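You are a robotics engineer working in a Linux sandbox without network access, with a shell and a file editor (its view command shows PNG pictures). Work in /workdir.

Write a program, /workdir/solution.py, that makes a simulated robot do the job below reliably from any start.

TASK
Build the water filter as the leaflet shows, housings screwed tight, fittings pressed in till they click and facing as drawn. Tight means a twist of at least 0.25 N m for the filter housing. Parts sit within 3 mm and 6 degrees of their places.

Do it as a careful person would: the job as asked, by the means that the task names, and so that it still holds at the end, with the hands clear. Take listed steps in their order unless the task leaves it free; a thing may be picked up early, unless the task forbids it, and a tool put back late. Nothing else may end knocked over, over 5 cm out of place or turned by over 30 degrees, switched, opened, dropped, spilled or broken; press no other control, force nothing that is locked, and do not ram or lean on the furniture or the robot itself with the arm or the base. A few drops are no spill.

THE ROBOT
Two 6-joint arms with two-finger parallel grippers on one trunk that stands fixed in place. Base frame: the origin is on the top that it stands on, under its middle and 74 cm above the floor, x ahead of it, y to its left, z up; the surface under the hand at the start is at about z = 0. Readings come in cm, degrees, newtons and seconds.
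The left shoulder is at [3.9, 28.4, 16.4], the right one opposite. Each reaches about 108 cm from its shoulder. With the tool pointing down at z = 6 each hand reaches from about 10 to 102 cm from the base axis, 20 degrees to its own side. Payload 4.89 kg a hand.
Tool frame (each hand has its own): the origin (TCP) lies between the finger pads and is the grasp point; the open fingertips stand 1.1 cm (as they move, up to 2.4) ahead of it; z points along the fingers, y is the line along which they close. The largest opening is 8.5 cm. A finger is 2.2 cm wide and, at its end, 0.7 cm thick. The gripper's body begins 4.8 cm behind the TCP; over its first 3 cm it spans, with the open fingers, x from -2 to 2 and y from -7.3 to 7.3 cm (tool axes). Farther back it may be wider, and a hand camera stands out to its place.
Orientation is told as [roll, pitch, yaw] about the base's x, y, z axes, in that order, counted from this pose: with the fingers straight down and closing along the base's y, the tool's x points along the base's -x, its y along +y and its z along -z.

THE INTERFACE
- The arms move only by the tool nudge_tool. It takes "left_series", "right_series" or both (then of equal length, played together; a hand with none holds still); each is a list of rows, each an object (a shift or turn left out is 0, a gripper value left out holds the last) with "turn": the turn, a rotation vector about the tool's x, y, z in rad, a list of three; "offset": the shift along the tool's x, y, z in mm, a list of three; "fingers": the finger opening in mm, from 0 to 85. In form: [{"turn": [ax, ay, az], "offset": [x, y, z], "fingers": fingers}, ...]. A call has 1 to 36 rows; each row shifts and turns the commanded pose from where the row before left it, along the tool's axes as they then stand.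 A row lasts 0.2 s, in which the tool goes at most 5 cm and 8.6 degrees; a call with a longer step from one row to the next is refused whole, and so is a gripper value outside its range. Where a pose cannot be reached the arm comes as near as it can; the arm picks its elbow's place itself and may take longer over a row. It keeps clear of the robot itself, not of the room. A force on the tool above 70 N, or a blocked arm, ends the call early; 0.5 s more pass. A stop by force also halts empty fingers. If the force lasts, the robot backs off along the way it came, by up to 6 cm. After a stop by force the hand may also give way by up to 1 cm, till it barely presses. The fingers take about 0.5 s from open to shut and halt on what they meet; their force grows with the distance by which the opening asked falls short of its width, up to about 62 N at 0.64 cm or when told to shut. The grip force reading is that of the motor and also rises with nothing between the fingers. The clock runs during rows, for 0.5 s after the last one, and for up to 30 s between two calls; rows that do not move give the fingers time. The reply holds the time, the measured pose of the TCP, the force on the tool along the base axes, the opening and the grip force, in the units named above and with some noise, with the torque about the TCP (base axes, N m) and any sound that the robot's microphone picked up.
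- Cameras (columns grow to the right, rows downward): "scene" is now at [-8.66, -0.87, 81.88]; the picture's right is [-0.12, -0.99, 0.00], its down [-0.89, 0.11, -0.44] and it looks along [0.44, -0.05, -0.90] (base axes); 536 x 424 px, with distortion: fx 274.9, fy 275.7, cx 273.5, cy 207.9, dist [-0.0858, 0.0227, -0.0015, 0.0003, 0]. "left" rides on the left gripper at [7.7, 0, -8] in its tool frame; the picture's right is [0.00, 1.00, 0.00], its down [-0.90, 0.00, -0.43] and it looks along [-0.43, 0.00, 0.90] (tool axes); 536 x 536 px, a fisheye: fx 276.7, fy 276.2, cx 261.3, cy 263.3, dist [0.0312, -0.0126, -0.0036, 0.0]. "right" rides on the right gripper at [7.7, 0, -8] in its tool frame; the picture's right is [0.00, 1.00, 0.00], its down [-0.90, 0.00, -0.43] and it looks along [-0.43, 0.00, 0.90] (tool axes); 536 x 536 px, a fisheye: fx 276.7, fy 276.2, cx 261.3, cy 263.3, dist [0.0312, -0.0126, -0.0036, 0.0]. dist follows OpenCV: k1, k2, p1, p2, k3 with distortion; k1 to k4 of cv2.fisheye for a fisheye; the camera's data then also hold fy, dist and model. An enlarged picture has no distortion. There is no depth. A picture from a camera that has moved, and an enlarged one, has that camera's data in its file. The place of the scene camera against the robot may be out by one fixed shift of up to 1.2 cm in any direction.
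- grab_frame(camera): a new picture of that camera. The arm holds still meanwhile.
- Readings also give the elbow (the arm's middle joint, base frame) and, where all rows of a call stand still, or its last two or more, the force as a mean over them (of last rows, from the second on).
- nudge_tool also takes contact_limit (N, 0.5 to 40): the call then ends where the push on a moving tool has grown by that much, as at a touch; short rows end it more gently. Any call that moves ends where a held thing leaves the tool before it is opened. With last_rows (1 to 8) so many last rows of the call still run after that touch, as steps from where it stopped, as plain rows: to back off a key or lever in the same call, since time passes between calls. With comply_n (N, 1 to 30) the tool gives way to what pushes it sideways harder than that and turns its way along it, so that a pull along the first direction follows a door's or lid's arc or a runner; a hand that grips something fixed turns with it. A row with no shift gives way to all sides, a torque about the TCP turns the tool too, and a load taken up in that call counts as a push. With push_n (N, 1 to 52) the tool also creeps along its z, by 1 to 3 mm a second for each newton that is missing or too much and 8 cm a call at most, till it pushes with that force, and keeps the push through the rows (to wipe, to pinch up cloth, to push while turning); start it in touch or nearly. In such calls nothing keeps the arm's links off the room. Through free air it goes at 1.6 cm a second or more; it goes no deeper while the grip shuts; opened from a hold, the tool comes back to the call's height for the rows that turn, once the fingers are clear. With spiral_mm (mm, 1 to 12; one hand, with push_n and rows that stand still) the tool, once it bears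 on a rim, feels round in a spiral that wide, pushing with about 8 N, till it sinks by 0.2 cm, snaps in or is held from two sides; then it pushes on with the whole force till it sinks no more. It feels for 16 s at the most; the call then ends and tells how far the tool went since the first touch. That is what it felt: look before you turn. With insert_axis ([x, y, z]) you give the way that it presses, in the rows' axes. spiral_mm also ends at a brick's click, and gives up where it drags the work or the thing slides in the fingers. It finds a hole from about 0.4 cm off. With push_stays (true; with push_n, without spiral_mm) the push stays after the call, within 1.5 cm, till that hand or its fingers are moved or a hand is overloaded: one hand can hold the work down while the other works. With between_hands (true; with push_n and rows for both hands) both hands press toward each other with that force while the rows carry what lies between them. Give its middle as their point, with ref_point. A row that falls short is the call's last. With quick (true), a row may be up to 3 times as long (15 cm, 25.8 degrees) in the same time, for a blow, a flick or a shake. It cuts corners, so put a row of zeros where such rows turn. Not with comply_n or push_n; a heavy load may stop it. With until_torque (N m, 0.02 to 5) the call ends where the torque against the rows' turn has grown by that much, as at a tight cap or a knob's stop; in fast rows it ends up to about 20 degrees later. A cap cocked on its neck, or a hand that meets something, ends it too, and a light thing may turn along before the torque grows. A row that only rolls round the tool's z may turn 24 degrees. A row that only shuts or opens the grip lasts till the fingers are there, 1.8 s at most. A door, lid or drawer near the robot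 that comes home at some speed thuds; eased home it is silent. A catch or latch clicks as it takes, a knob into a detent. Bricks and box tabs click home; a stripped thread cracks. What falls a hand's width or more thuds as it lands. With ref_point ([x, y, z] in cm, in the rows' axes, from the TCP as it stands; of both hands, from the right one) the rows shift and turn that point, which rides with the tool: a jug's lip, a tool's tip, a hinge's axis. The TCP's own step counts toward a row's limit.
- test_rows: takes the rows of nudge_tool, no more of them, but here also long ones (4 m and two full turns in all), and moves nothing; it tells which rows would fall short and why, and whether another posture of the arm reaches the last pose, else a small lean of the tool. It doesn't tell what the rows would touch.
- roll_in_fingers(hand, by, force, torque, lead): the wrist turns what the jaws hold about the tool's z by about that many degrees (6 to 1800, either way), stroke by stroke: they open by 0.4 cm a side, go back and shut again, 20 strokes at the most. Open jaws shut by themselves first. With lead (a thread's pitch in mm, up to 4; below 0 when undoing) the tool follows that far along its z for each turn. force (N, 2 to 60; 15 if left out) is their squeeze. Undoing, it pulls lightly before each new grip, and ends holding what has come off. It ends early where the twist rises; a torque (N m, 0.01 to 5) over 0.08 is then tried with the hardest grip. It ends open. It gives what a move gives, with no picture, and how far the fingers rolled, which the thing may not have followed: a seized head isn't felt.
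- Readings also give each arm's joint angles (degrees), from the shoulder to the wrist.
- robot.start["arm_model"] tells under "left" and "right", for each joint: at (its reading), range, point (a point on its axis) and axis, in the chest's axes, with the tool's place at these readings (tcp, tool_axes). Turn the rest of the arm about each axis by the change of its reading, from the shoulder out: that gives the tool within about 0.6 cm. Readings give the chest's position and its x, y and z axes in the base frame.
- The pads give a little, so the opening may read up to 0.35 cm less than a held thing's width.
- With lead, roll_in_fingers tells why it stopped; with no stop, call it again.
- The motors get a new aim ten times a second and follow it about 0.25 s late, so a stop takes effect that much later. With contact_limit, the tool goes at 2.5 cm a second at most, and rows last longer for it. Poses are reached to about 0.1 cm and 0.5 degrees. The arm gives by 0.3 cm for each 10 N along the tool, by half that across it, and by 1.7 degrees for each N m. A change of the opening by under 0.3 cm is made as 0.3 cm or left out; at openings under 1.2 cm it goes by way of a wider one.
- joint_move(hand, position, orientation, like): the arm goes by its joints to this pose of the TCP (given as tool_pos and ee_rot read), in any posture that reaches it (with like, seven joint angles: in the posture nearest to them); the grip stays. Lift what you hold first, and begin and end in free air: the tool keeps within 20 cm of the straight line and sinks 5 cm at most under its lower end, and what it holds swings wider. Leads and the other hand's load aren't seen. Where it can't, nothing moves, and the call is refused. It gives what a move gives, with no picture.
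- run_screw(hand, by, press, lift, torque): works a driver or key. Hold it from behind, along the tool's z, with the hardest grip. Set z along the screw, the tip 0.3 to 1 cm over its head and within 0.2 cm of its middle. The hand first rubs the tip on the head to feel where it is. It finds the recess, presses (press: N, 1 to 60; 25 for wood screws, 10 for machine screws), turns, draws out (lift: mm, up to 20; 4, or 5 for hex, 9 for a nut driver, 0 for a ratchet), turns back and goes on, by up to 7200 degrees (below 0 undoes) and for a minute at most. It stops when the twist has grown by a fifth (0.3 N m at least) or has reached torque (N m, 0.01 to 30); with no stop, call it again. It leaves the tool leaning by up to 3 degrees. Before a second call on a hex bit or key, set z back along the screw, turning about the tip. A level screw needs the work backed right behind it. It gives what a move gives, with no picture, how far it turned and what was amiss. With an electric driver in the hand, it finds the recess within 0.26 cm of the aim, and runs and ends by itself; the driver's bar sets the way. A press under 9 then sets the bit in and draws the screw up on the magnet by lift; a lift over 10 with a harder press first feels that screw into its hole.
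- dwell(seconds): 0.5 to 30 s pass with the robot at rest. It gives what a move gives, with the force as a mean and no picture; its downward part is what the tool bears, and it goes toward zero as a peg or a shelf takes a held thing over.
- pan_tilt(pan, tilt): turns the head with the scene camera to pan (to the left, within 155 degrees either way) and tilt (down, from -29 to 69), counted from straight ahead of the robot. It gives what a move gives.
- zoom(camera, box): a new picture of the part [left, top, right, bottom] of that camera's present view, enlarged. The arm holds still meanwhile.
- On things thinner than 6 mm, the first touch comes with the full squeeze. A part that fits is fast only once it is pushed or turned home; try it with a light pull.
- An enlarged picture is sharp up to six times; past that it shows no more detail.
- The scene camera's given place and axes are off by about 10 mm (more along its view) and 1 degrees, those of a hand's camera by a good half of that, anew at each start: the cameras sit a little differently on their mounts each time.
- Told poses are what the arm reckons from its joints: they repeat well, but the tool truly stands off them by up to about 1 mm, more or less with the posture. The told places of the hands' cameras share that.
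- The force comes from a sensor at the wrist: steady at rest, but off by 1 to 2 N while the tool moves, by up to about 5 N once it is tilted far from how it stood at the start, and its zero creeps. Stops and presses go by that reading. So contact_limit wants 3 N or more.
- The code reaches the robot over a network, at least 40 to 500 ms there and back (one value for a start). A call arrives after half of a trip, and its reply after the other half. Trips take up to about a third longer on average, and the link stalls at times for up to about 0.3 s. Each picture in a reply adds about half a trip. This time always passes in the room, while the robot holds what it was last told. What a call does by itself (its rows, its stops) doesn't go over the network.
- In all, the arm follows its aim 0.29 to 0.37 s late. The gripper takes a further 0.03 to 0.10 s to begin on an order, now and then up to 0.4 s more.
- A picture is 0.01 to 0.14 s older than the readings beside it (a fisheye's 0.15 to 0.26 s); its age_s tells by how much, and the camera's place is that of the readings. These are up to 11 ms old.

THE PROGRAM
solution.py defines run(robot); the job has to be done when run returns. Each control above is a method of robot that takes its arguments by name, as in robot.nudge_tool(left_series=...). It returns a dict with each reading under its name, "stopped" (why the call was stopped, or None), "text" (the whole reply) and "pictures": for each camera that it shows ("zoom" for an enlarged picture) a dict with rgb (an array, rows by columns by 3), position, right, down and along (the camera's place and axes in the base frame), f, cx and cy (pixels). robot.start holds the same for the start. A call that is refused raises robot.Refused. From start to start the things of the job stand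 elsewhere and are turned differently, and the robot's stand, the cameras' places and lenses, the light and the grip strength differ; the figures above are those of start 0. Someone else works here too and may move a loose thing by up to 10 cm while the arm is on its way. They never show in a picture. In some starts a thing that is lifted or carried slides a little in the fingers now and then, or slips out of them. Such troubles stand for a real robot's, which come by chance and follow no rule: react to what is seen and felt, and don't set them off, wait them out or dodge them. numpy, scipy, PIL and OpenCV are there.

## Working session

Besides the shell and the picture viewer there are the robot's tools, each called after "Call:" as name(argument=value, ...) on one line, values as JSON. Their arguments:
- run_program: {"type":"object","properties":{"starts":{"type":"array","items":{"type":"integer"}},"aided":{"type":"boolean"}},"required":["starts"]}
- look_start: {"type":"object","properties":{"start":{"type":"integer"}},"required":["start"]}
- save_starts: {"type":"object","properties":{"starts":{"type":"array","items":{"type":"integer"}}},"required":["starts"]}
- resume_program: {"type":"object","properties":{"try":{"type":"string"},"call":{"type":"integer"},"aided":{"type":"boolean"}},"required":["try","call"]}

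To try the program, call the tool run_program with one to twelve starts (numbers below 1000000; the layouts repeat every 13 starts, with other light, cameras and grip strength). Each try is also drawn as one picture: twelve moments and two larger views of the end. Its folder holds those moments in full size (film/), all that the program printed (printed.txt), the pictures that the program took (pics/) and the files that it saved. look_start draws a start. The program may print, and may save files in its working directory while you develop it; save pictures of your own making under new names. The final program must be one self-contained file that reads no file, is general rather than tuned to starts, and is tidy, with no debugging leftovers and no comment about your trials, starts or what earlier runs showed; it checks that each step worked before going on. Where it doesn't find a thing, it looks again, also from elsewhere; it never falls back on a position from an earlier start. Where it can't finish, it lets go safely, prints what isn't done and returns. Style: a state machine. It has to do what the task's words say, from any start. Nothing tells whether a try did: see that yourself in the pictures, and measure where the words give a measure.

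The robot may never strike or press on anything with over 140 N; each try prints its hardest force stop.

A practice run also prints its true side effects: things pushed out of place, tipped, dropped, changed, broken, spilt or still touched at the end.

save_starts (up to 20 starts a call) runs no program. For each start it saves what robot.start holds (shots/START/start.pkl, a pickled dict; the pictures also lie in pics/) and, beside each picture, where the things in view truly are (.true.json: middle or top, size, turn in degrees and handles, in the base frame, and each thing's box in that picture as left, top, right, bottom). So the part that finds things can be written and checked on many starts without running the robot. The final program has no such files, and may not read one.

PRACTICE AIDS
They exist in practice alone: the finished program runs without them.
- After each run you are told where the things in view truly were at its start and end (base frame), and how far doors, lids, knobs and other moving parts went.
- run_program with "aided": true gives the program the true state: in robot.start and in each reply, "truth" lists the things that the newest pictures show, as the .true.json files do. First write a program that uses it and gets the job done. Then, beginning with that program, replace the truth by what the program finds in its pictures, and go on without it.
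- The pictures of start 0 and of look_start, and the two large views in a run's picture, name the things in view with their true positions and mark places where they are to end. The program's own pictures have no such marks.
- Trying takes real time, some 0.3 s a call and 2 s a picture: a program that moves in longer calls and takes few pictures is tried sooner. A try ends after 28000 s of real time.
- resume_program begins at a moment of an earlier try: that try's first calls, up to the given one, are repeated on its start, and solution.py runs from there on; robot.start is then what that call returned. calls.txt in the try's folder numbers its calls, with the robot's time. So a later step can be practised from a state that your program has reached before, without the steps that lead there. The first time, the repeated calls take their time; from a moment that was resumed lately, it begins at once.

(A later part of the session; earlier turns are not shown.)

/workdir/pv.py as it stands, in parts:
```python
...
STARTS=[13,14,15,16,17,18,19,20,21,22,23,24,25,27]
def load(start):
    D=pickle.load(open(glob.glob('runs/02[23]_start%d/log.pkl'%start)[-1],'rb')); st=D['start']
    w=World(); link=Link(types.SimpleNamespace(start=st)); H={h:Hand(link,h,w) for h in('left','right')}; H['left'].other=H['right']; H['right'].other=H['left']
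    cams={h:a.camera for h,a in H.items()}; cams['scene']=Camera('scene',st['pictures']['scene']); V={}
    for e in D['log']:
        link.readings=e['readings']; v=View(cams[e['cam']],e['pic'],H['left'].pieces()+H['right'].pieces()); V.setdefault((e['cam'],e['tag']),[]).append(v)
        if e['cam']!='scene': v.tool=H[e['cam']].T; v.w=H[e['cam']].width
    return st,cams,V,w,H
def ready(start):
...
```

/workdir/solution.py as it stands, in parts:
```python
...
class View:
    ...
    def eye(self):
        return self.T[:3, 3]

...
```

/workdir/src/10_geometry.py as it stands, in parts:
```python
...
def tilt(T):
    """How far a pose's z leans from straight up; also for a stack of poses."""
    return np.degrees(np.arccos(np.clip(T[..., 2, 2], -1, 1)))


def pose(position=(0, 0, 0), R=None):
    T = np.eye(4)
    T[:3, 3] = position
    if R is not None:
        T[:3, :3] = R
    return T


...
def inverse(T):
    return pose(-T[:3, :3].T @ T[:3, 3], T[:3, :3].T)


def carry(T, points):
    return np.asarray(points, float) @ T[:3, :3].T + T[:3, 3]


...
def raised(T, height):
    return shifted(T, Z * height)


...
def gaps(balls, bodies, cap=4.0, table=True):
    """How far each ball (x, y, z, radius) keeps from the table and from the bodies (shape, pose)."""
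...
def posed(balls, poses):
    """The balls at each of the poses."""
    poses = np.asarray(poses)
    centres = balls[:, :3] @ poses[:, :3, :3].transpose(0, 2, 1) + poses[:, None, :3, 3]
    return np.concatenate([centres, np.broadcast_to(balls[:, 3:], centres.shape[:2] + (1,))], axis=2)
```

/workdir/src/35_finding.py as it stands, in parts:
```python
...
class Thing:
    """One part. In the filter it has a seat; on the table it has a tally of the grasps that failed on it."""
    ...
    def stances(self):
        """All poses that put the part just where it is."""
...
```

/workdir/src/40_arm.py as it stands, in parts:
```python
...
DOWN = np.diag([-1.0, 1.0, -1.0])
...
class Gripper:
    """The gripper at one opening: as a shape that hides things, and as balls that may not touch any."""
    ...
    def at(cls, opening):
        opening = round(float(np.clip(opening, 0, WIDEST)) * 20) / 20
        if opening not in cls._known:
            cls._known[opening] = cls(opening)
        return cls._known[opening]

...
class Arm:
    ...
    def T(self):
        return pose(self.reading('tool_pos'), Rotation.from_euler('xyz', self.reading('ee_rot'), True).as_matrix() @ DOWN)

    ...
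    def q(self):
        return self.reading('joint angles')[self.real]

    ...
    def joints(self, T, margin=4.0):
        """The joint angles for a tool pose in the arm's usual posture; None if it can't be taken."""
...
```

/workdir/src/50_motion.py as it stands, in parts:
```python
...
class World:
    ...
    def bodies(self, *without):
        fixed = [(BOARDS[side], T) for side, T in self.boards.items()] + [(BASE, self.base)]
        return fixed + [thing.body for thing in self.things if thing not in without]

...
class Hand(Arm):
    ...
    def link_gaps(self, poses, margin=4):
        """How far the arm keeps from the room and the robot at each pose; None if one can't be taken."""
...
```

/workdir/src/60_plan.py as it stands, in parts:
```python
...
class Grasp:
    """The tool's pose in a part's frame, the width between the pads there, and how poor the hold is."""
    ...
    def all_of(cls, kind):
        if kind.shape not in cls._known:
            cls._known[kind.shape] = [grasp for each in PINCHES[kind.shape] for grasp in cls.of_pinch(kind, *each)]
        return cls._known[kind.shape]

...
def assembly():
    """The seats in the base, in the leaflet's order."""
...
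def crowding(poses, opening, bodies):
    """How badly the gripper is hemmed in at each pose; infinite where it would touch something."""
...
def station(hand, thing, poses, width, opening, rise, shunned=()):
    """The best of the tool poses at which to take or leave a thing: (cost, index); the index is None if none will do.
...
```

```bash
cd /workdir && export OMP_NUM_THREADS=1 OPENBLAS_NUM_THREADS=1 && timeout 570 python3 t12.py 13 14 16 17 18 19 20 21 22 23 24 25 2>&1 | grep -v -E "lean 0/0 g0 z8.3|c0\.[0-3] lean [0-9]+/0 g0 z3.7|l c(0\.[89]|1\.0) lean 0/0 g0 z2.6 w0.7|c0\.[0-2] lean 0/0 g0 z14"; cat cache/o0.txt
```

```text
== 13 0
  gasket     1s [0] r c0.8 lean 0/0 g0 z2.6 w0.7->
  plug       0s none
  housing    1s [0] r c0.0 lean 0/0 g0 z9.0 w5.3->
  housing    0s [0] r c0.0 lean 0/0 g0 z9.0 w5.3->
  housing    0s [88] r c1.3 lean 43/44 g45 z9.1 w5.3->
  gauge      2s STUCK
  elbow      1s STUCK
  knob       0s [0] r c0.1 lean 0/0 g0 z3.0 w2.4->
  collar     2s [0] r c1.7 lean 10/10 g10 z2.6 w3.3->
== 14 1
  gasket     1s [0] r c0.8 lean 0/0 g0 z2.6 w0.7->
  plug       0s none
  housing    5s [104] r c1.9 lean 44/59 g59 z8.8 w5.3->
  housing    18s [89] l c0.3 lean 30/0 g89 z8.2 w5.3->table [90] r c1.5 lean 40/52 g52 z9.0 w5.3->
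  housing    15s [89] l c0.1 lean 0/0 g89 z6.0 w5.3->table [90] r c1.7 lean 33/60 g59 z8.8 w5.3->
  gauge      7s [90] l c0.7 lean 0/0 g89 z4.8 w3.8->table [90] r c2.0 lean 30/60 g59 z4.8 w3.8->holder [0] r c1.4 lean 29/29 g30 z5.6 w3.8->
  elbow      6s [93] l c0.6 lean 6/0 g89 z3.6 w4.1->table [90] r c2.1 lean 30/59 g59 z4.0 w4.1->holder [0] l c0.5 lean 0/0 g0 z4.5 w2.0->
  knob       0s [0] r c0.0 lean 0/0 g0 z3.0 w2.4->
  collar     2s [0] r c2.0 lean 10/10 g10 z2.6 w3.3->
== 16 3
  gasket     1s [0] r c1.0 lean 0/0 g0 z2.6 w0.7->
  green car  0s [89] l c1.4 lean 44/45 g45 z8.3 w3.3->
  housing    2s [0] r c0.0 lean 0/0 g0 z9.0 w5.3->
  housing    2s [89] r c1.4 lean 44/45 g45 z9.1 w5.3->
  housing    2s [89] r c2.2 lean 41/59 g59 z6.1 w5.3->
  gauge      1s [0] r c1.6 lean 29/30 g30 z5.5 w1.7->
  elbow      3s [88] l c0.8 lean 17/14 g105 z3.0 w4.1->table [90] r c1.8 lean 38/52 g52 z3.8 w4.1->holder [0] r c0.5 lean 0/0 g0 z4.5 w2.0->
  knob       0s [0] r c0.3 lean 0/0 g0 z3.0 w2.4->
  collar     2s [0] r c1.9 lean 10/9 g10 z2.6 w3.3->
== 17 4
  gasket     1s [0] r c0.8 lean 0/0 g0 z2.6 w0.7->
  black car  3s [89] l c2.3 lean 32/60 g59 z8.2 w3.3->
  housing    3s [90] r c1.4 lean 46/44 g45 z9.1 w5.3->
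  housing    3s [90] r c1.7 lean 30/60 g59 z6.6 w5.3->
  housing    3s [79] r c2.7 lean 46/60 g59 z9.1 w5.3->
  gauge      8s [89] r c0.5 lean 0/0 g89 z4.2 w3.8->table [90] l c2.3 lean 59/30 g30 z5.8 w3.8->holder [0] r c1.4 lean 29/30 g30 z5.6 w3.8->
  elbow      1s [87] r c2.5 lean 42/45 g45 z4.1 w4.1->holder [0] r c0.4 lean 0/0 g0 z4.5 w2.0->
  knob       0s [0] r c0.3 lean 0/0 g0 z3.0 w2.4->
  collar     2s [3] r c1.8 lean 11/10 g10 z2.6 w3.3->
== 18 5
  gasket     1s [0] r c1.0 lean 0/0 g0 z2.6 w0.7->
  housing    4s [0] r c0.0 lean 0/0 g0 z9.0 w5.3->
  housing    2s [89] r c1.4 lean 46/44 g45 z9.1 w5.3->
  housing    2s [89] r c2.2 lean 32/60 g59 z6.6 w5.3->
  gauge      2s STUCK
  elbow      8s [89] l c0.9 lean 16/14 g105 z3.0 w4.1->table [90] r c1.8 lean 45/44 g45 z4.1 w4.1->holder [0] l c0.5 lean 0/0 g0 z4.5 w2.0->
  knob       1s [8] r c0.3 lean 6/15 g14 z3.1 w2.4->
  collar     2s [0] r c1.9 lean 9/9 g10 z2.6 w3.3->
== 19 6
  gasket     1s [0] r c1.0 lean 0/0 g0 z2.6 w0.7->
  gasket     1s [0] r c1.0 lean 0/0 g0 z2.6 w0.7->
  housing    0s [89] r c1.4 lean 44/45 g45 z9.1 w5.3->
  housing    0s [90] r c1.4 lean 45/45 g45 z9.1 w5.3->
  housing    0s [89] r c1.4 lean 44/45 g45 z9.1 w5.3->
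  gauge      31s [90] r c2.7 lean 30/60 g59 z5.3 w3.8->holder [0] r c2.0 lean 52/38 g52 z5.1 w3.8->table [90] r c2.0 lean 38/52 g52 z5.1 w3.8->holder [0] r c2.0 lean 52/38 g52 z5.1 w3.8->table
  elbow      9s [89] l c0.3 lean 6/0 g89 z3.0 w4.1->table [90] r c2.2 lean 30/60 g59 z4.0 w4.1->holder [0] l c0.9 lean 0/0 g0 z4.5 w2.0->
  knob       2s [29] r c0.5 lean 21/14 g14 z3.1 w2.4->
  collar     3s [0] l c0.9 lean 0/0 g0 z2.5 w3.3->
== 20 7
  gasket     1s [0] r c0.8 lean 0/0 g0 z2.6 w0.7->
  plug       3s [120] r c2.3 lean 30/49 g89 z1.5 w3.0->table [41] r c0.6 lean 26/15 g14 z3.9 w1.6->
  housing    4s [0] r c0.0 lean 0/0 g0 z9.0 w5.3->
  housing    2s [88] r c1.3 lean 43/44 g45 z9.1 w5.3->
  housing    2s [89] r c1.6 lean 39/51 g52 z6.8 w5.3->
  gauge      3s STUCK
  elbow      3s [88] l c0.6 lean 4/0 g89 z3.6 w4.1->table [90] r c1.8 lean 45/45 g45 z4.1 w4.1->holder [0] r c0.4 lean 0/0 g0 z4.9 w2.0->
  knob       0s [0] r c0.1 lean 0/0 g0 z3.0 w2.4->
  collar     2s [6] r c1.7 lean 10/9 g10 z2.6 w3.3->
== 21 8
  gasket     1s [0] r c1.0 lean 0/0 g0 z2.6 w0.7->
  gasket     1s [0] r c1.0 lean 0/0 g0 z2.6 w0.7->
  black car  0s [89] l c1.5 lean 44/45 g45 z8.3 w3.3->
  housing    4s [2] r c0.0 lean 2/0 g0 z9.0 w5.3->
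  housing    4s [88] r c1.5 lean 51/44 g45 z9.1 w5.3->
  housing    2s [90] r c1.9 lean 33/59 g59 z6.8 w5.3->
  gauge      2s STUCK
  elbow      4s [88] l c0.4 lean 2/0 g89 z3.0 w4.1->table [90] r c2.1 lean 30/59 g59 z4.0 w4.1->holder [0] r c0.6 lean 0/0 g0 z4.5 w2.0->
  knob       0s [0] r c0.0 lean 0/0 g0 z3.0 w2.4->
  collar     1s [5] r c1.3 lean 13/9 g10 z2.6 w3.3->
== 22 9
  gasket     1s [0] r c0.8 lean 0/0 g0 z2.6 w0.7->
  housing    4s [90] r c1.4 lean 47/45 g45 z9.1 w5.3->
  housing    4s [90] r c2.7 lean 40/51 g52 z6.3 w5.3->
  housing    2s [89] r c1.7 lean 33/59 g59 z8.6 w5.3->
  gauge      2s STUCK
  elbow      1s STUCK
  knob       0s [0] r c0.1 lean 0/0 g0 z3.0 w2.4->
  collar     2s [0] r c1.5 lean 10/9 g10 z2.6 w3.3->
== 23 10
  gasket     1s [0] r c0.9 lean 0/0 g0 z2.6 w0.7->
  black car  1s [89] l c1.6 lean 38/51 g52 z6.4 w3.3->
  housing    2s [0] r c0.0 lean 0/0 g0 z9.0 w5.3->
  housing    2s [89] r c1.4 lean 44/45 g45 z9.1 w5.3->
  housing    15s [99] r c0.1 lean 9/0 g89 z8.2 w5.3->table [90] r c1.3 lean 45/44 g45 z9.1 w5.3->
  gauge      2s STUCK
  elbow      1s STUCK
  knob       0s [0] r c0.1 lean 0/0 g0 z3.0 w2.4->
  collar     1s [3] r c1.4 lean 13/10 g10 z2.6 w3.3->
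== 24 11
  gasket     2s [4] r c0.7 lean 4/0 g0 z2.6 w0.7->
  gasket     1s [0] r c1.0 lean 0/0 g0 z2.6 w0.7->
  gasket     1s [0] r c1.0 lean 0/0 g0 z2.6 w0.7->
  plug       0s [38] l c0.5 lean 23/14 g14 z3.9 w1.6->
  housing    0s [0] r c0.0 lean 0/0 g0 z9.0 w5.3->
  housing    0s [0] r c0.0 lean 0/0 g0 z9.0 w5.3->
  housing    0s [90] r c1.4 lean 45/44 g45 z9.1 w5.3->
  gauge      9s STUCK
  elbow      1s [0] r c0.8 lean 14/14 g14 z4.7 w2.0->
  knob       5s [0] l c0.8 lean 15/14 g14 z2.9 w2.4->
  collar     3s [0] l c1.2 lean 10/10 g10 z2.6 w3.3->
== 25 12
  gasket     1s [0] r c0.8 lean 0/0 g0 z2.6 w0.7->
  gasket     1s [0] r c1.0 lean 0/0 g0 z2.6 w0.7->
  plug       0s none
  housing    1s [0] r c0.0 lean 0/0 g0 z9.0 w5.3->
  housing    0s [90] r c1.4 lean 47/44 g45 z9.1 w5.3->
  housing    0s [90] r c1.4 lean 45/45 g45 z9.1 w5.3->
  gauge      2s STUCK
  elbow      1s STUCK
  knob       0s [0] r c0.3 lean 0/0 g0 z3.0 w2.4->
  collar     1s [0] r c1.4 lean 9/10 g10 z2.6 w3.3->
13 74s gre90 whi90 plu88 plu86 bla81 col79 gas76 plu75 gas75 spo75? kno76? gas75 hou66 gau66 hou66 elb60(BAD 0.5/1) hou57 MISSING []
14 77s plu92 bla91 whi91 plu89 plu88 kno88? col88 gre87 hou85 gas85 gas85 gas84 gau80 spo79? hou77 hou76 elb56(BAD 0.9/-29) MISSING []
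21 81s plu92 gre90 plu89 elb89 whi88 bla87 col86 gas85 gas85 plu84 hou84 spo83? kno84? gas81 gau74 hou73 hou70 MISSING []
24 76s whi90 gre90 plu89 plu88 plu88 bla87 kno85? col83 gas81 elb79 spo79? gas79 gas77 hou76 hou74 hou71 gau68 MISSING []
```

```bash
cd /workdir && export OMP_NUM_THREADS=1 OPENBLAS_NUM_THREADS=1 && cat > t13.py <<'EOF'
from pv import *
for n in ('gauge','elbow','collar','knob'):
    print(n,[(round(g.width,1),round(g.lean),round(g.G[2,3],1),round(g.cost,2)) for g in Grasp.all_of(KINDS[n])][::2])
st,V,w,H=ready(16); A=assembly()
w.things=[Thing(s.kind,w.base@s.T,1) for s in A[:12]]
t=Thing(KINDS['gauge'],np.eye(4),1); seat=A[12]
for g in Grasp.all_of(t.kind):
    if g.lean<20 and g.width<2:
        P=w.base@seat.T@g.G; gr=Gripper.at(g.width+.7); f=gaps(posed(gr.balls,[P]),w.bodies())[0]; k=f.argmin()
        print(round(g.lean),g.G[:3,3].round(1),f.min().round(2),gr.balls[k].round(1),crowding([P],g.width+.7,w.bodies()))
EOF
python3 t13.py 2>&1 | sed 's/np.float64//g' | cut -c1-1500
```

```text
gauge [(1.7, 30, (6.0), (0.1)), (1.7, 30, (6.2), (0.21)), (1.7, 30, (5.7), (0.32)), (1.7, 30, (5.5), 0.0), (1.7, 30, (5.8), (0.12)), (1.7, 30, (5.3), (0.18)), (1.7, 15, (6.2), (0.1)), (1.7, 15, (6.3), (0.21)), (1.7, 15, (6.0), (0.21)), (1.7, 15, (5.7), 0.0), (1.7, 15, (5.8), 0.11), (1.7, 15, (5.5), 0.11), (1.7, 0, (6.2), (0.13)), (1.7, 0, (5.7), 0.0), (1.7, 15, (6.2), (0.1)), (1.7, 15, (6.0), (0.21)), (1.7, 15, (6.3), (0.21)), (1.7, 15, (5.7), 0.0), (1.7, 15, (5.5), 0.11), (1.7, 15, (5.8), 0.11), (1.7, 30, (6.0), (0.1)), (1.7, 30, (5.7), (0.32)), (1.7, 30, (6.2), (0.21)), (1.7, 30, (5.5), 0.0), (1.7, 30, (5.3), (0.18)), (1.7, 30, (5.8), (0.12)), (3.8, 90, (4.2), (0.41)), (3.8, 90, (4.8), (0.52)), (3.8, 90, (3.6), (0.52)), (3.8, 90, (4.2), (0.34)), (3.8, 90, (4.8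), (0.45)), (3.8, 90, (3.6), (0.45)), (3.8, 90, (4.2), (0.22)), (3.8, 90, (4.8), (0.33)), (3.8, 90, (3.6), (0.33)), (3.8, 90, (4.2), 0.2), (3.8, 90, (4.8), 0.31), (3.8, 90, (3.6), 0.31), (3.8, 75, (4.8), (0.41)), (3.8, 75, (5.3), (0.52)), (3.8, 75, (4.2), (0.52)), (3.8, 75, (4.7), (0.34)), (3.8, 75, (5.2), (0.45)), (3.8, 75, (4.2), (0.45)), (3.8, 75, (4.6), (0.22)), (3.8, 75, (5.1), (0.33)), (3.8, 75, (4.1), (0.33)), (3.8, 75, (4.5), 0.2), (3.8, 75, (5.0), 0.31), (3.8, 75, (4.0), 0.31), (3.8, 60, (5.3), (0.41)), (3.8, 60, (5.7), (0.55)), (3.8, 60, (4.8), (0.52)), (3.8, 60, (5.1), (0.32)), (3.8, 60, (5.6), (0.45)), (3.8, 60, (4.7), (0.43)), (3.8, 60, (4.9), 0.2), (3.8, 60, (5.4), (0.33)), (3.8, 60, (4.5), (0.33)), (3.8,
elbow [(2.0, 120, (1.8), (0.19)), (2.0, 120, (2.2), (0.44)), (2.0, 120, (1.3), (0.32)), (2.0, 120, (1.9), (0.07)), (2.0, 120, (2.4), (0.32)), (2.0, 120, (1.4), (0.25)), (2.0, 120, (2.1), 0.0), (2.0, 120, (2.6), (0.25)), (2.0, 120, (1.6), (0.25)), (2.0, 120, (2.3), 0.0), (2.0, 120, (2.8), (0.25)), (2.0, 120, (1.8), (0.25)), (2.0, 105, (2.3), (0.19)), (2.0, 105, (2.8), (0.42)), (2.0, 105, (1.8), (0.28)), (2.0, 105, (2.4), (0.05)), (2.0, 105, (2.9), (0.25)), (2.0, 105, (1.8), (0.25)), (2.0, 105, (2.5), (0.05)), (2.0, 105, (3.0), (0.25)), (2.0, 105, (1.9), (0.25)), (2.0, 105, (2.6), (0.05)), (2.0, 105, (3.1), (0.25)), (2.0, 105, (2.1), (0.25)), (2.0, 90, (2.9), (0.05)), (2.0, 90, (3.4), (0.28)), (2.0, 90, (2.3), (0.28)), (2.0, 90, (2.9), (0.05)), (2.0, 90, (3.4), (0.28)), (2.0, 90, (2.3), (0.28)), (2.0, 90, (2.9), (0.05)), (2.0, 90, (3.4), (0.28)), (2.0, 90, (2.3), (0.28)), (2.0, 90, (2.9), (0.05)), (2.0, 90, (3.4), (0.28)), (2.0, 90, (2.3), (0.28)), (2.0, 75, (3.5), (0.19)), (2.0, 75, (4.0), (0.28)), (2.0, 75, (3.0), (0.42)), (2.0, 75, (3.4), (0.05)), (2.0, 75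, (4.0), (0.25)), (2.0, 75, (2.9), (0.25)), (2.0, 75, (3.3), (0.05)), (2.0, 75, (3.9), (0.25)), (2.0, 75, (2.8), (0.25)), (2.0, 75, (3.2), (0.05)), (2.0, 75, (3.7), (0.25)), (2.0, 75, (2.7), (0.25)), (2.0, 60, (4.0), (0.21)), (2.0, 60, (4.5), (0.32)), (2.0, 60, (3.6), (0.44)), (2.0, 60, (3.9), (0.07)), (2.0, 60, (4.4), (0.25)), (2.0, 60, (3.4), (0.32)), (2.0, 60, (3.7), 0.0), (2.0, 60, (4.2), (0.25)), (2.0, 60, (3.2), (0.25
collar [(3.3, 0, (2.5), (0.07)), (3.3, 10, (2.5), (0.07)), (3.3, 10, (2.4), (0.18)), (3.3, 10, (2.6), (0.18)), (3.3, 20, (2.4), (0.07)), (3.3, 20, (2.2), (0.18)), (3.3, 20, (2.6), (0.18)), (3.3, 45, (2.0), 0.0), (3.3, 45, (1.6), 0.11), (3.3, 45, (2.3), 0.11)]
knob [(2.4, 0, (3.5), (0.21)), (2.4, 0, (3.2), (0.12)), (2.4, 0, (3.0), (0.02)), (2.4, 15, (3.4), (0.21)), (2.4, 15, (3.2), (0.32)), (2.4, 15, (3.5), (0.32)), (2.4, 15, (3.1), (0.12)), (2.4, 15, (3.0), (0.23)), (2.4, 15, (3.3), (0.23)), (2.4, 15, (2.9), (0.02)), (2.4, 15, (2.8), (0.13)), (2.4, 15, (3.0), (0.13)), (2.4, 30, (3.2), (0.21)), (2.4, 30, (2.9), (0.32)), (2.4, 30, (3.4), (0.32)), (2.4, 30, (2.9), (0.1)), (2.4, 30, (2.7), (0.21)), (2.4, 30, (3.2), (0.21)), (2.4, 30, (2.7), 0.0), (2.4, 30, (2.4), 0.11), (2.4, 30, (3.0), 0.11), (2.4, 38, (3.0), (0.21)), (2.4, 38, (2.6), (0.35)), (2.4, 38, (3.3), (0.32)), (2.4, 38, (2.8), (0.1)), (2.4, 38, (2.4), (0.23)), (2.4, 38, (3.1), (0.21)), (2.4, 38, (2.6), 0.0), (2.4, 38, (2.2), (0.13)), (2.4, 38, (2.9), (0.13)), (2.4, 45, (2.8), (0.19)), (2.4, 45, (2.4), (0.35)), (2.4, 45, (3.2), (0.3)), (2.4, 45, (2.6), (0.07)), (2.4, 45, (2.2), (0.23)), (2.4, 45, (3.0), (0.18)), (2.4, 45, (2.4), 0.0), (2.4, 45, (2.1), (0.16)), (2.4, 45, (2.8), (0.16)), (2.4, 52, (2.6), (0.19)), (2.4, 52, (3.0), (0.3)), (2.4, 52, (2.4), (0.05)), (2.4, 52, (2.0), (0.23)), (2.4, 52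, (2.9), (0.18)), (2.4, 52, (2.3), 0.0), (2.4, 52, (1.8), (0.18)), (2.4, 52, (2.7), (0.18)), (2.4, 60, (2.3), (0.17)), (2.4, 60, (1.9), (0.35)), (2.4, 60, (2.8), (0.28)), (2.4, 60, (2.2), 0.0), (2.4, 60, (1.7), (0.18)), (2.4, 60, (2.7), (0.18)), (2.4, 60, (2.1), 0.0), (2.4, 60, (1.6), (0.18)), (2.4, 60, (2.6), (0.18)), (2.4, 75, (1.8), (0.12)), (2.4, 75, (1.3), (0.32)), (2.4, 75, (2.3)
15 [0.  0.5 6.2] -0.18 [ 1.3  1.7 -4.5  0.6] [inf]
15 [0.  0.5 6.2] -0.18 [-1.3 -1.7 -4.5  0.6] [inf]
15 [ 0.  -0.   6.3] 0.32 [ 1.3  1.7 -4.5  0.6] [0.664]
15 [0.  1.1 6. ] -0.64 [-1.3 -1.7 -4.5  0.6] [inf]
15 [0.  1.1 6. ] -0.64 [ 1.3  1.7 -4.5  0.6] [inf]
15 [ 0.  -0.   6.3] 0.32 [-1.3 -1.7 -4.5  0.6] [0.664]
15 [0.  0.4 5.7] -0.21 [ 1.3  1.7 -4.5  0.6] [inf]
15 [0.  0.4 5.7] -0.21 [-1.3 -1.7 -4.5  0.6] [inf]
15 [ 0.  -0.1  5.8] 0.31 [ 1.3  1.7 -4.5  0.6] [0.681]
15 [0.  0.9 5.5] -0.73 [-1.3 -1.7 -4.5  0.6] [inf]
15 [0.  0.9 5.5] -0.73 [ 1.3  1.7 -4.5  0.6] [inf]
15 [ 0.  -0.1  5.8] 0.31 [-1.3 -1.7 -4.5  0.6] [0.681]
0 [0.  0.  6.2] 1.25 [ 1.3  1.9 -3.3  0.6] [0.]
0 [0.  0.  6.2] 1.25 [-1.3 -1.9 -3.3  0.6] [0.]
0 [0.  0.  5.7] 1.25 [ 1.3  1.9 -3.3  0.6] [0.]
0 [0.  0.  5.7] 1.25 [-1.3 -1.9 -3.3  0.6] [0.]
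15 [ 0.  -0.5  6.2] 2.04 [1.1 1.9 2.4 0. ] [0.]
15 [ 0.  -0.5  6.2] 2.04 [-1.1 -1.9  2.4  0. ] [0.]
15 [ 0.  -1.1  6. ] 2.46 [-1.1  1.2  2.4  0. ] [0.]
15 [0.  0.  6.3] 1.51 [-1.1 -1.9  2.4  0. ] [0.]
15 [0.  0.  6.3] 1.51 [1.1 1.9 2.4 0. ] [0.]
15 [ 0.  -1.1  6. ] 2.46 [ 1.1 -1.2  2.4  0. ] [0.]
15 [ 0.  -0.4  5.7] 1.91 [1.1 1.9 2.4 0. ] [0.]
15 [ 0.  -0.4  5.7] 1.91 [-1.1 -1.9  2.4  0. ] [0.]
15 [ 0.  -0.9  5.5] 1.99 [-1.1 -1.2  2.4  0. ] [0.]
15 [0.  0.1 5.8] 1.38 [-1.1 -1.9  2.4  0. ] [0.]
15 [0.  0.1 5.8] 1.38 [1.1 1.9 2.4 0. ] [0.]
15 [ 0.  -0.9  5.5] 1.99 [1.1 1.2 2.4 0. ] [0.]
```

```bash
cd /workdir && export OMP_NUM_THREADS=1 OPENBLAS_NUM_THREADS=1 && cat >> pv.py <<'EOF'
def park(h,T=None):
    h.link.readings=dict(h.link.readings); T=pose((50,38*h.outward,46),DOWN); q=h.joints(T)
    h.link.readings[h.side+'_tool_pos']=T[:3,3]; h.link.readings[h.side+'_ee_rot']=[0,0,0]; h.link.readings[h.side+'_joint angles']=np.insert(q,2,0); h.aim=T
def things(s): return [Thing(KINDS[n],T,sc) for n,T,sc in pickle.load(open('cache/things%d.pkl'%s,'rb'))]
EOF
cat > t13.py <<'EOF'
from pv import *
st,V,w,H=ready(16); A=assembly()
for h in H.values(): park(h)
w.things=[Thing(s.kind,w.base@s.T,1) for s in A[:12]]+[t for t in things(16) if t.kind.name in('gauge','elbow','knob','collar','spout')]
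t=[t for t in w.things if t.kind.name=='gauge'][0]; seat=A[12]; h=H['right']
for g in Grasp.all_of(t.kind):
    if g.lean<2 and g.width<2:
      for P in (w.base@seat.T@g.G,t.T@g.G):
        print(P[:3,3].round(1),P[:3,0].round(1),station(h,t,P[None],1.7,2.4,3),h.joints(P),h.link_gaps([P]),[crowding([raised(P,u)],1.7,w.bodies(t)) for u in (0,1,2,3)])
EOF
python3 t13.py 2>&1 | sed 's/np.float64//g' | cut -c1-1500
```

```text
[38.7  3.8  9.6] [-0.8 -0.6  0. ] ((0.0269277071094268), np.int64(0)) [ 40.68   17.648 108.376 126.026  89.997   7.045] [4.] [array([0.]), array([0.]), array([0.]), array([0.])]
[ 29.9 -33.5   7.5] [-0. -1. -0.] (inf, None) [ -12.393  -30.044  153.246  123.205   89.997 -101.099] [4.] [array([inf]), array([inf]), array([0.568]), array([0.142])]
[38.7  3.8  9.6] [ 0.8  0.6 -0. ] (inf, None) None None [array([0.]), array([0.]), array([0.]), array([0.])]
[ 29.9 -33.5   7.5] [0. 1. 0.] (inf, None) [-12.364 -30.04  153.245 123.208  89.997  78.929] [4.] [array([inf]), array([inf]), array([0.568]), array([0.142])]
[38.7  3.8  9.1] [-0.8 -0.6  0. ] ((0.0269277071094268), np.int64(0)) [ 40.68   18.07  108.688 126.76   89.997   7.045] [4.] [array([0.]), array([0.]), array([0.]), array([0.])]
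[ 29.9 -33.5   7. ] [-0. -1. -0.] (inf, None) [ -12.393  -29.2    153.828  124.631   89.997 -101.099] [4.] [array([inf]), array([inf]), array([0.723]), array([0.371])]
[38.7  3.8  9.1] [ 0.8  0.6 -0. ] (inf, None) None None [array([0.]), array([0.]), array([0.]), array([0.])]
[ 29.9 -33.5   7. ] [0. 1. 0.] (inf, None) [-12.364 -29.195 153.827 124.634  89.997  78.929] [4.] [array([inf]), array([inf]), array([0.723]), array([0.371])]
```

```bash
cd /workdir && export OMP_NUM_THREADS=1 OPENBLAS_NUM_THREADS=1 && cat > t13.py <<'EOF'
from pv import *
for s in STARTS:
    st,V,w,H=ready(s); T=things(s); B=inverse(w.boards['right'])
    print(s,s%13,' '.join('%s %s t%d y%d'%(t.kind.name[:3],carry(B,t.T[:3,3] if t.kind.name=='spout' else t.centre).round(1),tilt(t.T),np.degrees(np.arctan2(*(B@t.T)[[1,0],0 if tilt(t.T)<45 else 2]))) for n in('spout','gauge','elbow','knob') for t in T if t.kind.name==n))
EOF
python3 t13.py 2>&1 | sed 's/np.float64//g' | cut -c1-1500; cat cache/o0.txt | tail -5
```

```text
13 0 spo [-0.5  6.8  0.9] t0 y-89 gau [-5.9  7.5  1.7] t90 y-32 elb [-1.5 12.9  0.9] t91 y3 kno [ 2.4 -8.1  1.8] t0 y69
14 1 spo [-0.6  6.8  0.9] t0 y-88 gau [-5.2 -2.7  2. ] t90 y135 elb [12.4 -1.9  1.3] t93 y8 kno [-0.5 -6.9  2. ] t0 y-9
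15 2 spo [-0.6  6.8  0.8] t0 y-89 gau [-6.7 -1.6  1.8] t90 y-12 elb [-7.9  7.1  3.5] t0 y91 kno [  1.4 -13.4   1.3] t95 y-90
16 3 spo [-0.5  6.8  0.8] t0 y-90 gau [-7.8 -0.1  4.3] t0 y-177 elb [-6.   6.9  1.9] t88 y2 kno [ 1.6 -3.8  1.9] t0 y-38
17 4 spo [-0.5  6.8  1. ] t0 y-90 gau [ -1.2 -11.3   1.8] t89 y-138 elb [-5.9  9.   1.9] t87 y127 kno [-0.2 -4.3  1.9] t0 y0
18 5 spo [-0.5  6.7  0.9] t0 y-90 gau [-5.3 -0.3  1.8] t90 y-95 elb [-6.1  7.4  1.9] t89 y7 kno [ -0.3 -10.8   1.8] t8 y154
19 6 spo [-0.6  6.8  0.9] t0 y-93 gau [-4.9  8.7  1.9] t90 y83 elb [7.6 1.2 2. ] t89 y-136 kno [ -7.2 -13.2   1.5] t29 y-107
20 7 spo [-0.5  6.9  1. ] t0 y-89 gau [ 2.8 -2.3  1.9] t89 y179 elb [-7.6  8.3  2. ] t88 y19 kno [  0.5 -11.    2. ] t0 y-1
21 8 spo [-0.5  6.8  0.9] t0 y-89 gau [-7.2  2.8  1.9] t89 y-30 elb [-5.1  8.   1.9] t88 y-157 kno [ 1.8 -7.2  2. ] t0 y74
22 9 spo [-0.5  6.9  0.8] t0 y-89 gau [ 4.  -9.   1.9] t91 y-81 elb [-3.2 12.5  1.1] t89 y20 kno [-0.1 -9.9  2. ] t0 y-3
23 10 spo [-0.5  6.8  0.8] t0 y-90 gau [-6.8 11.3  1.9] t89 y-2 elb [-4.5  6.2  2. ] t88 y108 kno [ 1.2 -8.1  1.9] t0 y-1
24 11 spo [-0.6  6.8  1. ] t0 y-93 gau [-7.8 -0.   4.3] t0 y-178 elb [-7.9  7.   3.5] t0 y90 kno [-4.2  7.4  2. ] t0 y-1
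25 12 spo [-0.5  6.8  1. ] t0 y-90 gau [-4.5  7.2  2. ] t91 y-109 elb [-3.4 14.7  0.9] t87 y-146 kno [ 4.4 -0.8  2. ] t0 y-110
27 1 spo [-0.4  6.8  1. ] t0 y-90 gau [-5.2 -2.8  2. ] t90 y135 elb [12.2 -1.1  1.8] t100 y-20 kno [-0.5 -7.   2. ] t5 y143
13 74s gre90 whi90 plu88 plu86 bla81 col79 gas76 plu75 gas75 spo75? kno76? gas75 hou66 gau66 hou66 elb60(BAD 0.5/1) hou57 MISSING []
14 77s plu92 bla91 whi91 plu89 plu88 kno88? col88 gre87 hou85 gas85 gas85 gas84 gau80 spo79? hou77 hou76 elb56(BAD 0.9/-29) MISSING []
21 81s plu92 gre90 plu89 elb89 whi88 bla87 col86 gas85 gas85 plu84 hou84 spo83? kno84? gas81 gau74 hou73 hou70 MISSING []
24 76s whi90 gre90 plu89 plu88 plu88 bla87 kno85? col83 gas81 elb79 spo79? gas79 gas77 hou76 hou74 hou71 gau68 MISSING []
25 77s bla93 whi92 plu91 plu91 plu90 gre90 kno88? elb83 col83 gas81 spo80? gau82 gas79 gas79 hou77 hou76 hou74 MISSING []
```

```bash
cd /workdir && cat sv.py; python3 sv.py 16 zone >/dev/null 2>&1; ls v | head -30
```

```text
from ov import *
D=pickle.load(open(glob.glob('runs/*_start%s/log.pkl'%sys.argv[1])[-1],'rb')); ims=[]
for e in D['log']:
    if e['tag']=='pad' or (len(sys.argv)>2 and e['tag'] not in sys.argv[2:]): continue
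    im=e['pic']['rgb'][...,::-1]; im=(255*np.clip(im/np.percentile(im,99.7),0,1)**.7).astype(np.uint8); ims.append(cv2.resize(im,None,fx=.7,fy=.7,interpolation=cv2.INTER_AREA)); print(e['tag'],e['cam'],e['box'],im.shape,np.round(e['pic']['position']),round(e['pic']['f']),e['readings']['time_s'])
sheet(ims,4,'v/a.png')
a.png
b.png
base.png
leaf.png
left.png
m_b0.png
m_b1.png
m_b2.png
m_b3.png
m_b4.png
m_gend0.png
m_gend1.png
m_gend2.png
m_sock0.png
m_sock1.png
m_sock2.png
m_wend0.png
m_wend1.png
m_wend2.png
right.png
scenes.png
```

View /workdir/v/a.png

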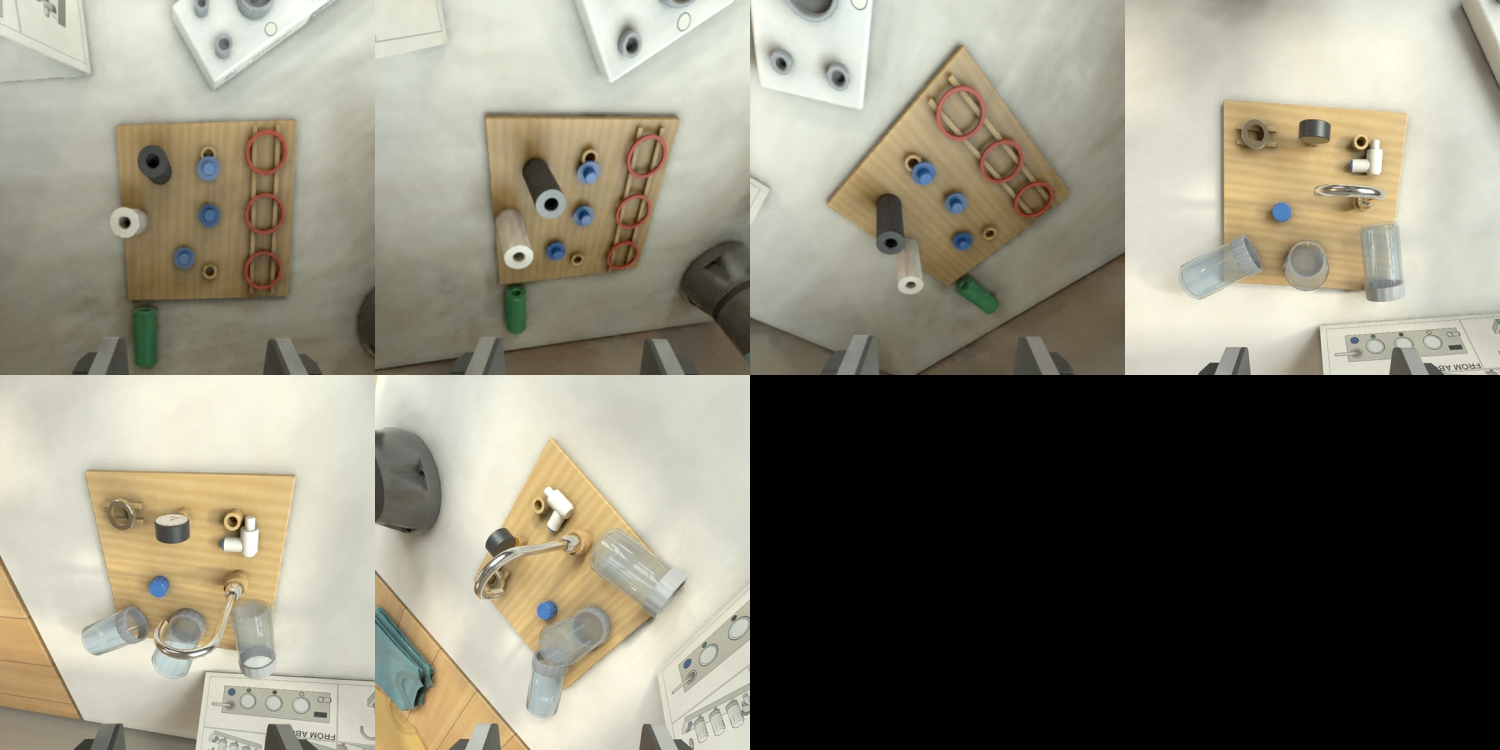

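```bash
cd /workdir && export OMP_NUM_THREADS=1 OPENBLAS_NUM_THREADS=1 && cat > t13.py <<'EOF'
from pv import *
st,V,w,H=ready(15); h=H['left']; print(h.limits)
for x in H.values(): park(x)
w.things=things(15)
for t in w.things:
    if t.kind.name=='gasket':
        g=Grasp.all_of(t.kind)[0]; P=t.stances()@g.G
        print(t.centre,[None if q is None else int(q[2]) for q in [h.joints(p,0) for p in P[::3]]],[None if q is None else q.round(1) for q in [h.link_gaps([p],0) for p in P[::3]]])
t0=time.time()
for k in range(200): h.joints(P[0],0)
print((time.time()-t0)/200); t0=time.time()
for k in range(50): h.link_gaps([P[6]],0)
print((time.time()-t0)/50); t0=time.time()
for k in range(50): crowding(P[:1],2,w.bodies(t))
print((time.time()-t0)/50); t0=time.time()
for k in range(50): crowding(P,2,w.bodies(t))
print((time.time()-t0)/50); t0=time.time()
EOF
python3 t13.py 2>&1 | sed 's/np.float64//g;s/array//g' | cut -c1-1500
```

```text
[[-170.  170.]
 [ -95.  112.]
 [   2.  164.]
 [ -66.  273.]
 [-170.  170.]
 [-175.  175.]]
[30.219 20.163  2.05 ] [149, 150, 149, 147, 145, 144, 144, 147] [([4.]), ([4.]), ([4.]), ([4.]), ([4.]), ([4.]), ([4.]), ([4.])]
[30.342 27.961  2.05 ] [154, 156, 155, 154, 151, 150, 150, 152] [([4.]), ([3.9]), ([4.]), ([4.]), ([4.]), ([4.]), ([4.]), ([4.])]
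[30.463 35.77   2.05 ] [157, 159, 159, 158, 156, 154, 154, 155] [([3.1]), ([2.1]), ([1.9]), ([2.7]), ([3.9]), ([4.]), ([4.]), ([4.])]
0.000306926965713501
0.001759815216064453
0.0006764125823974609
0.0062459373474121095
```

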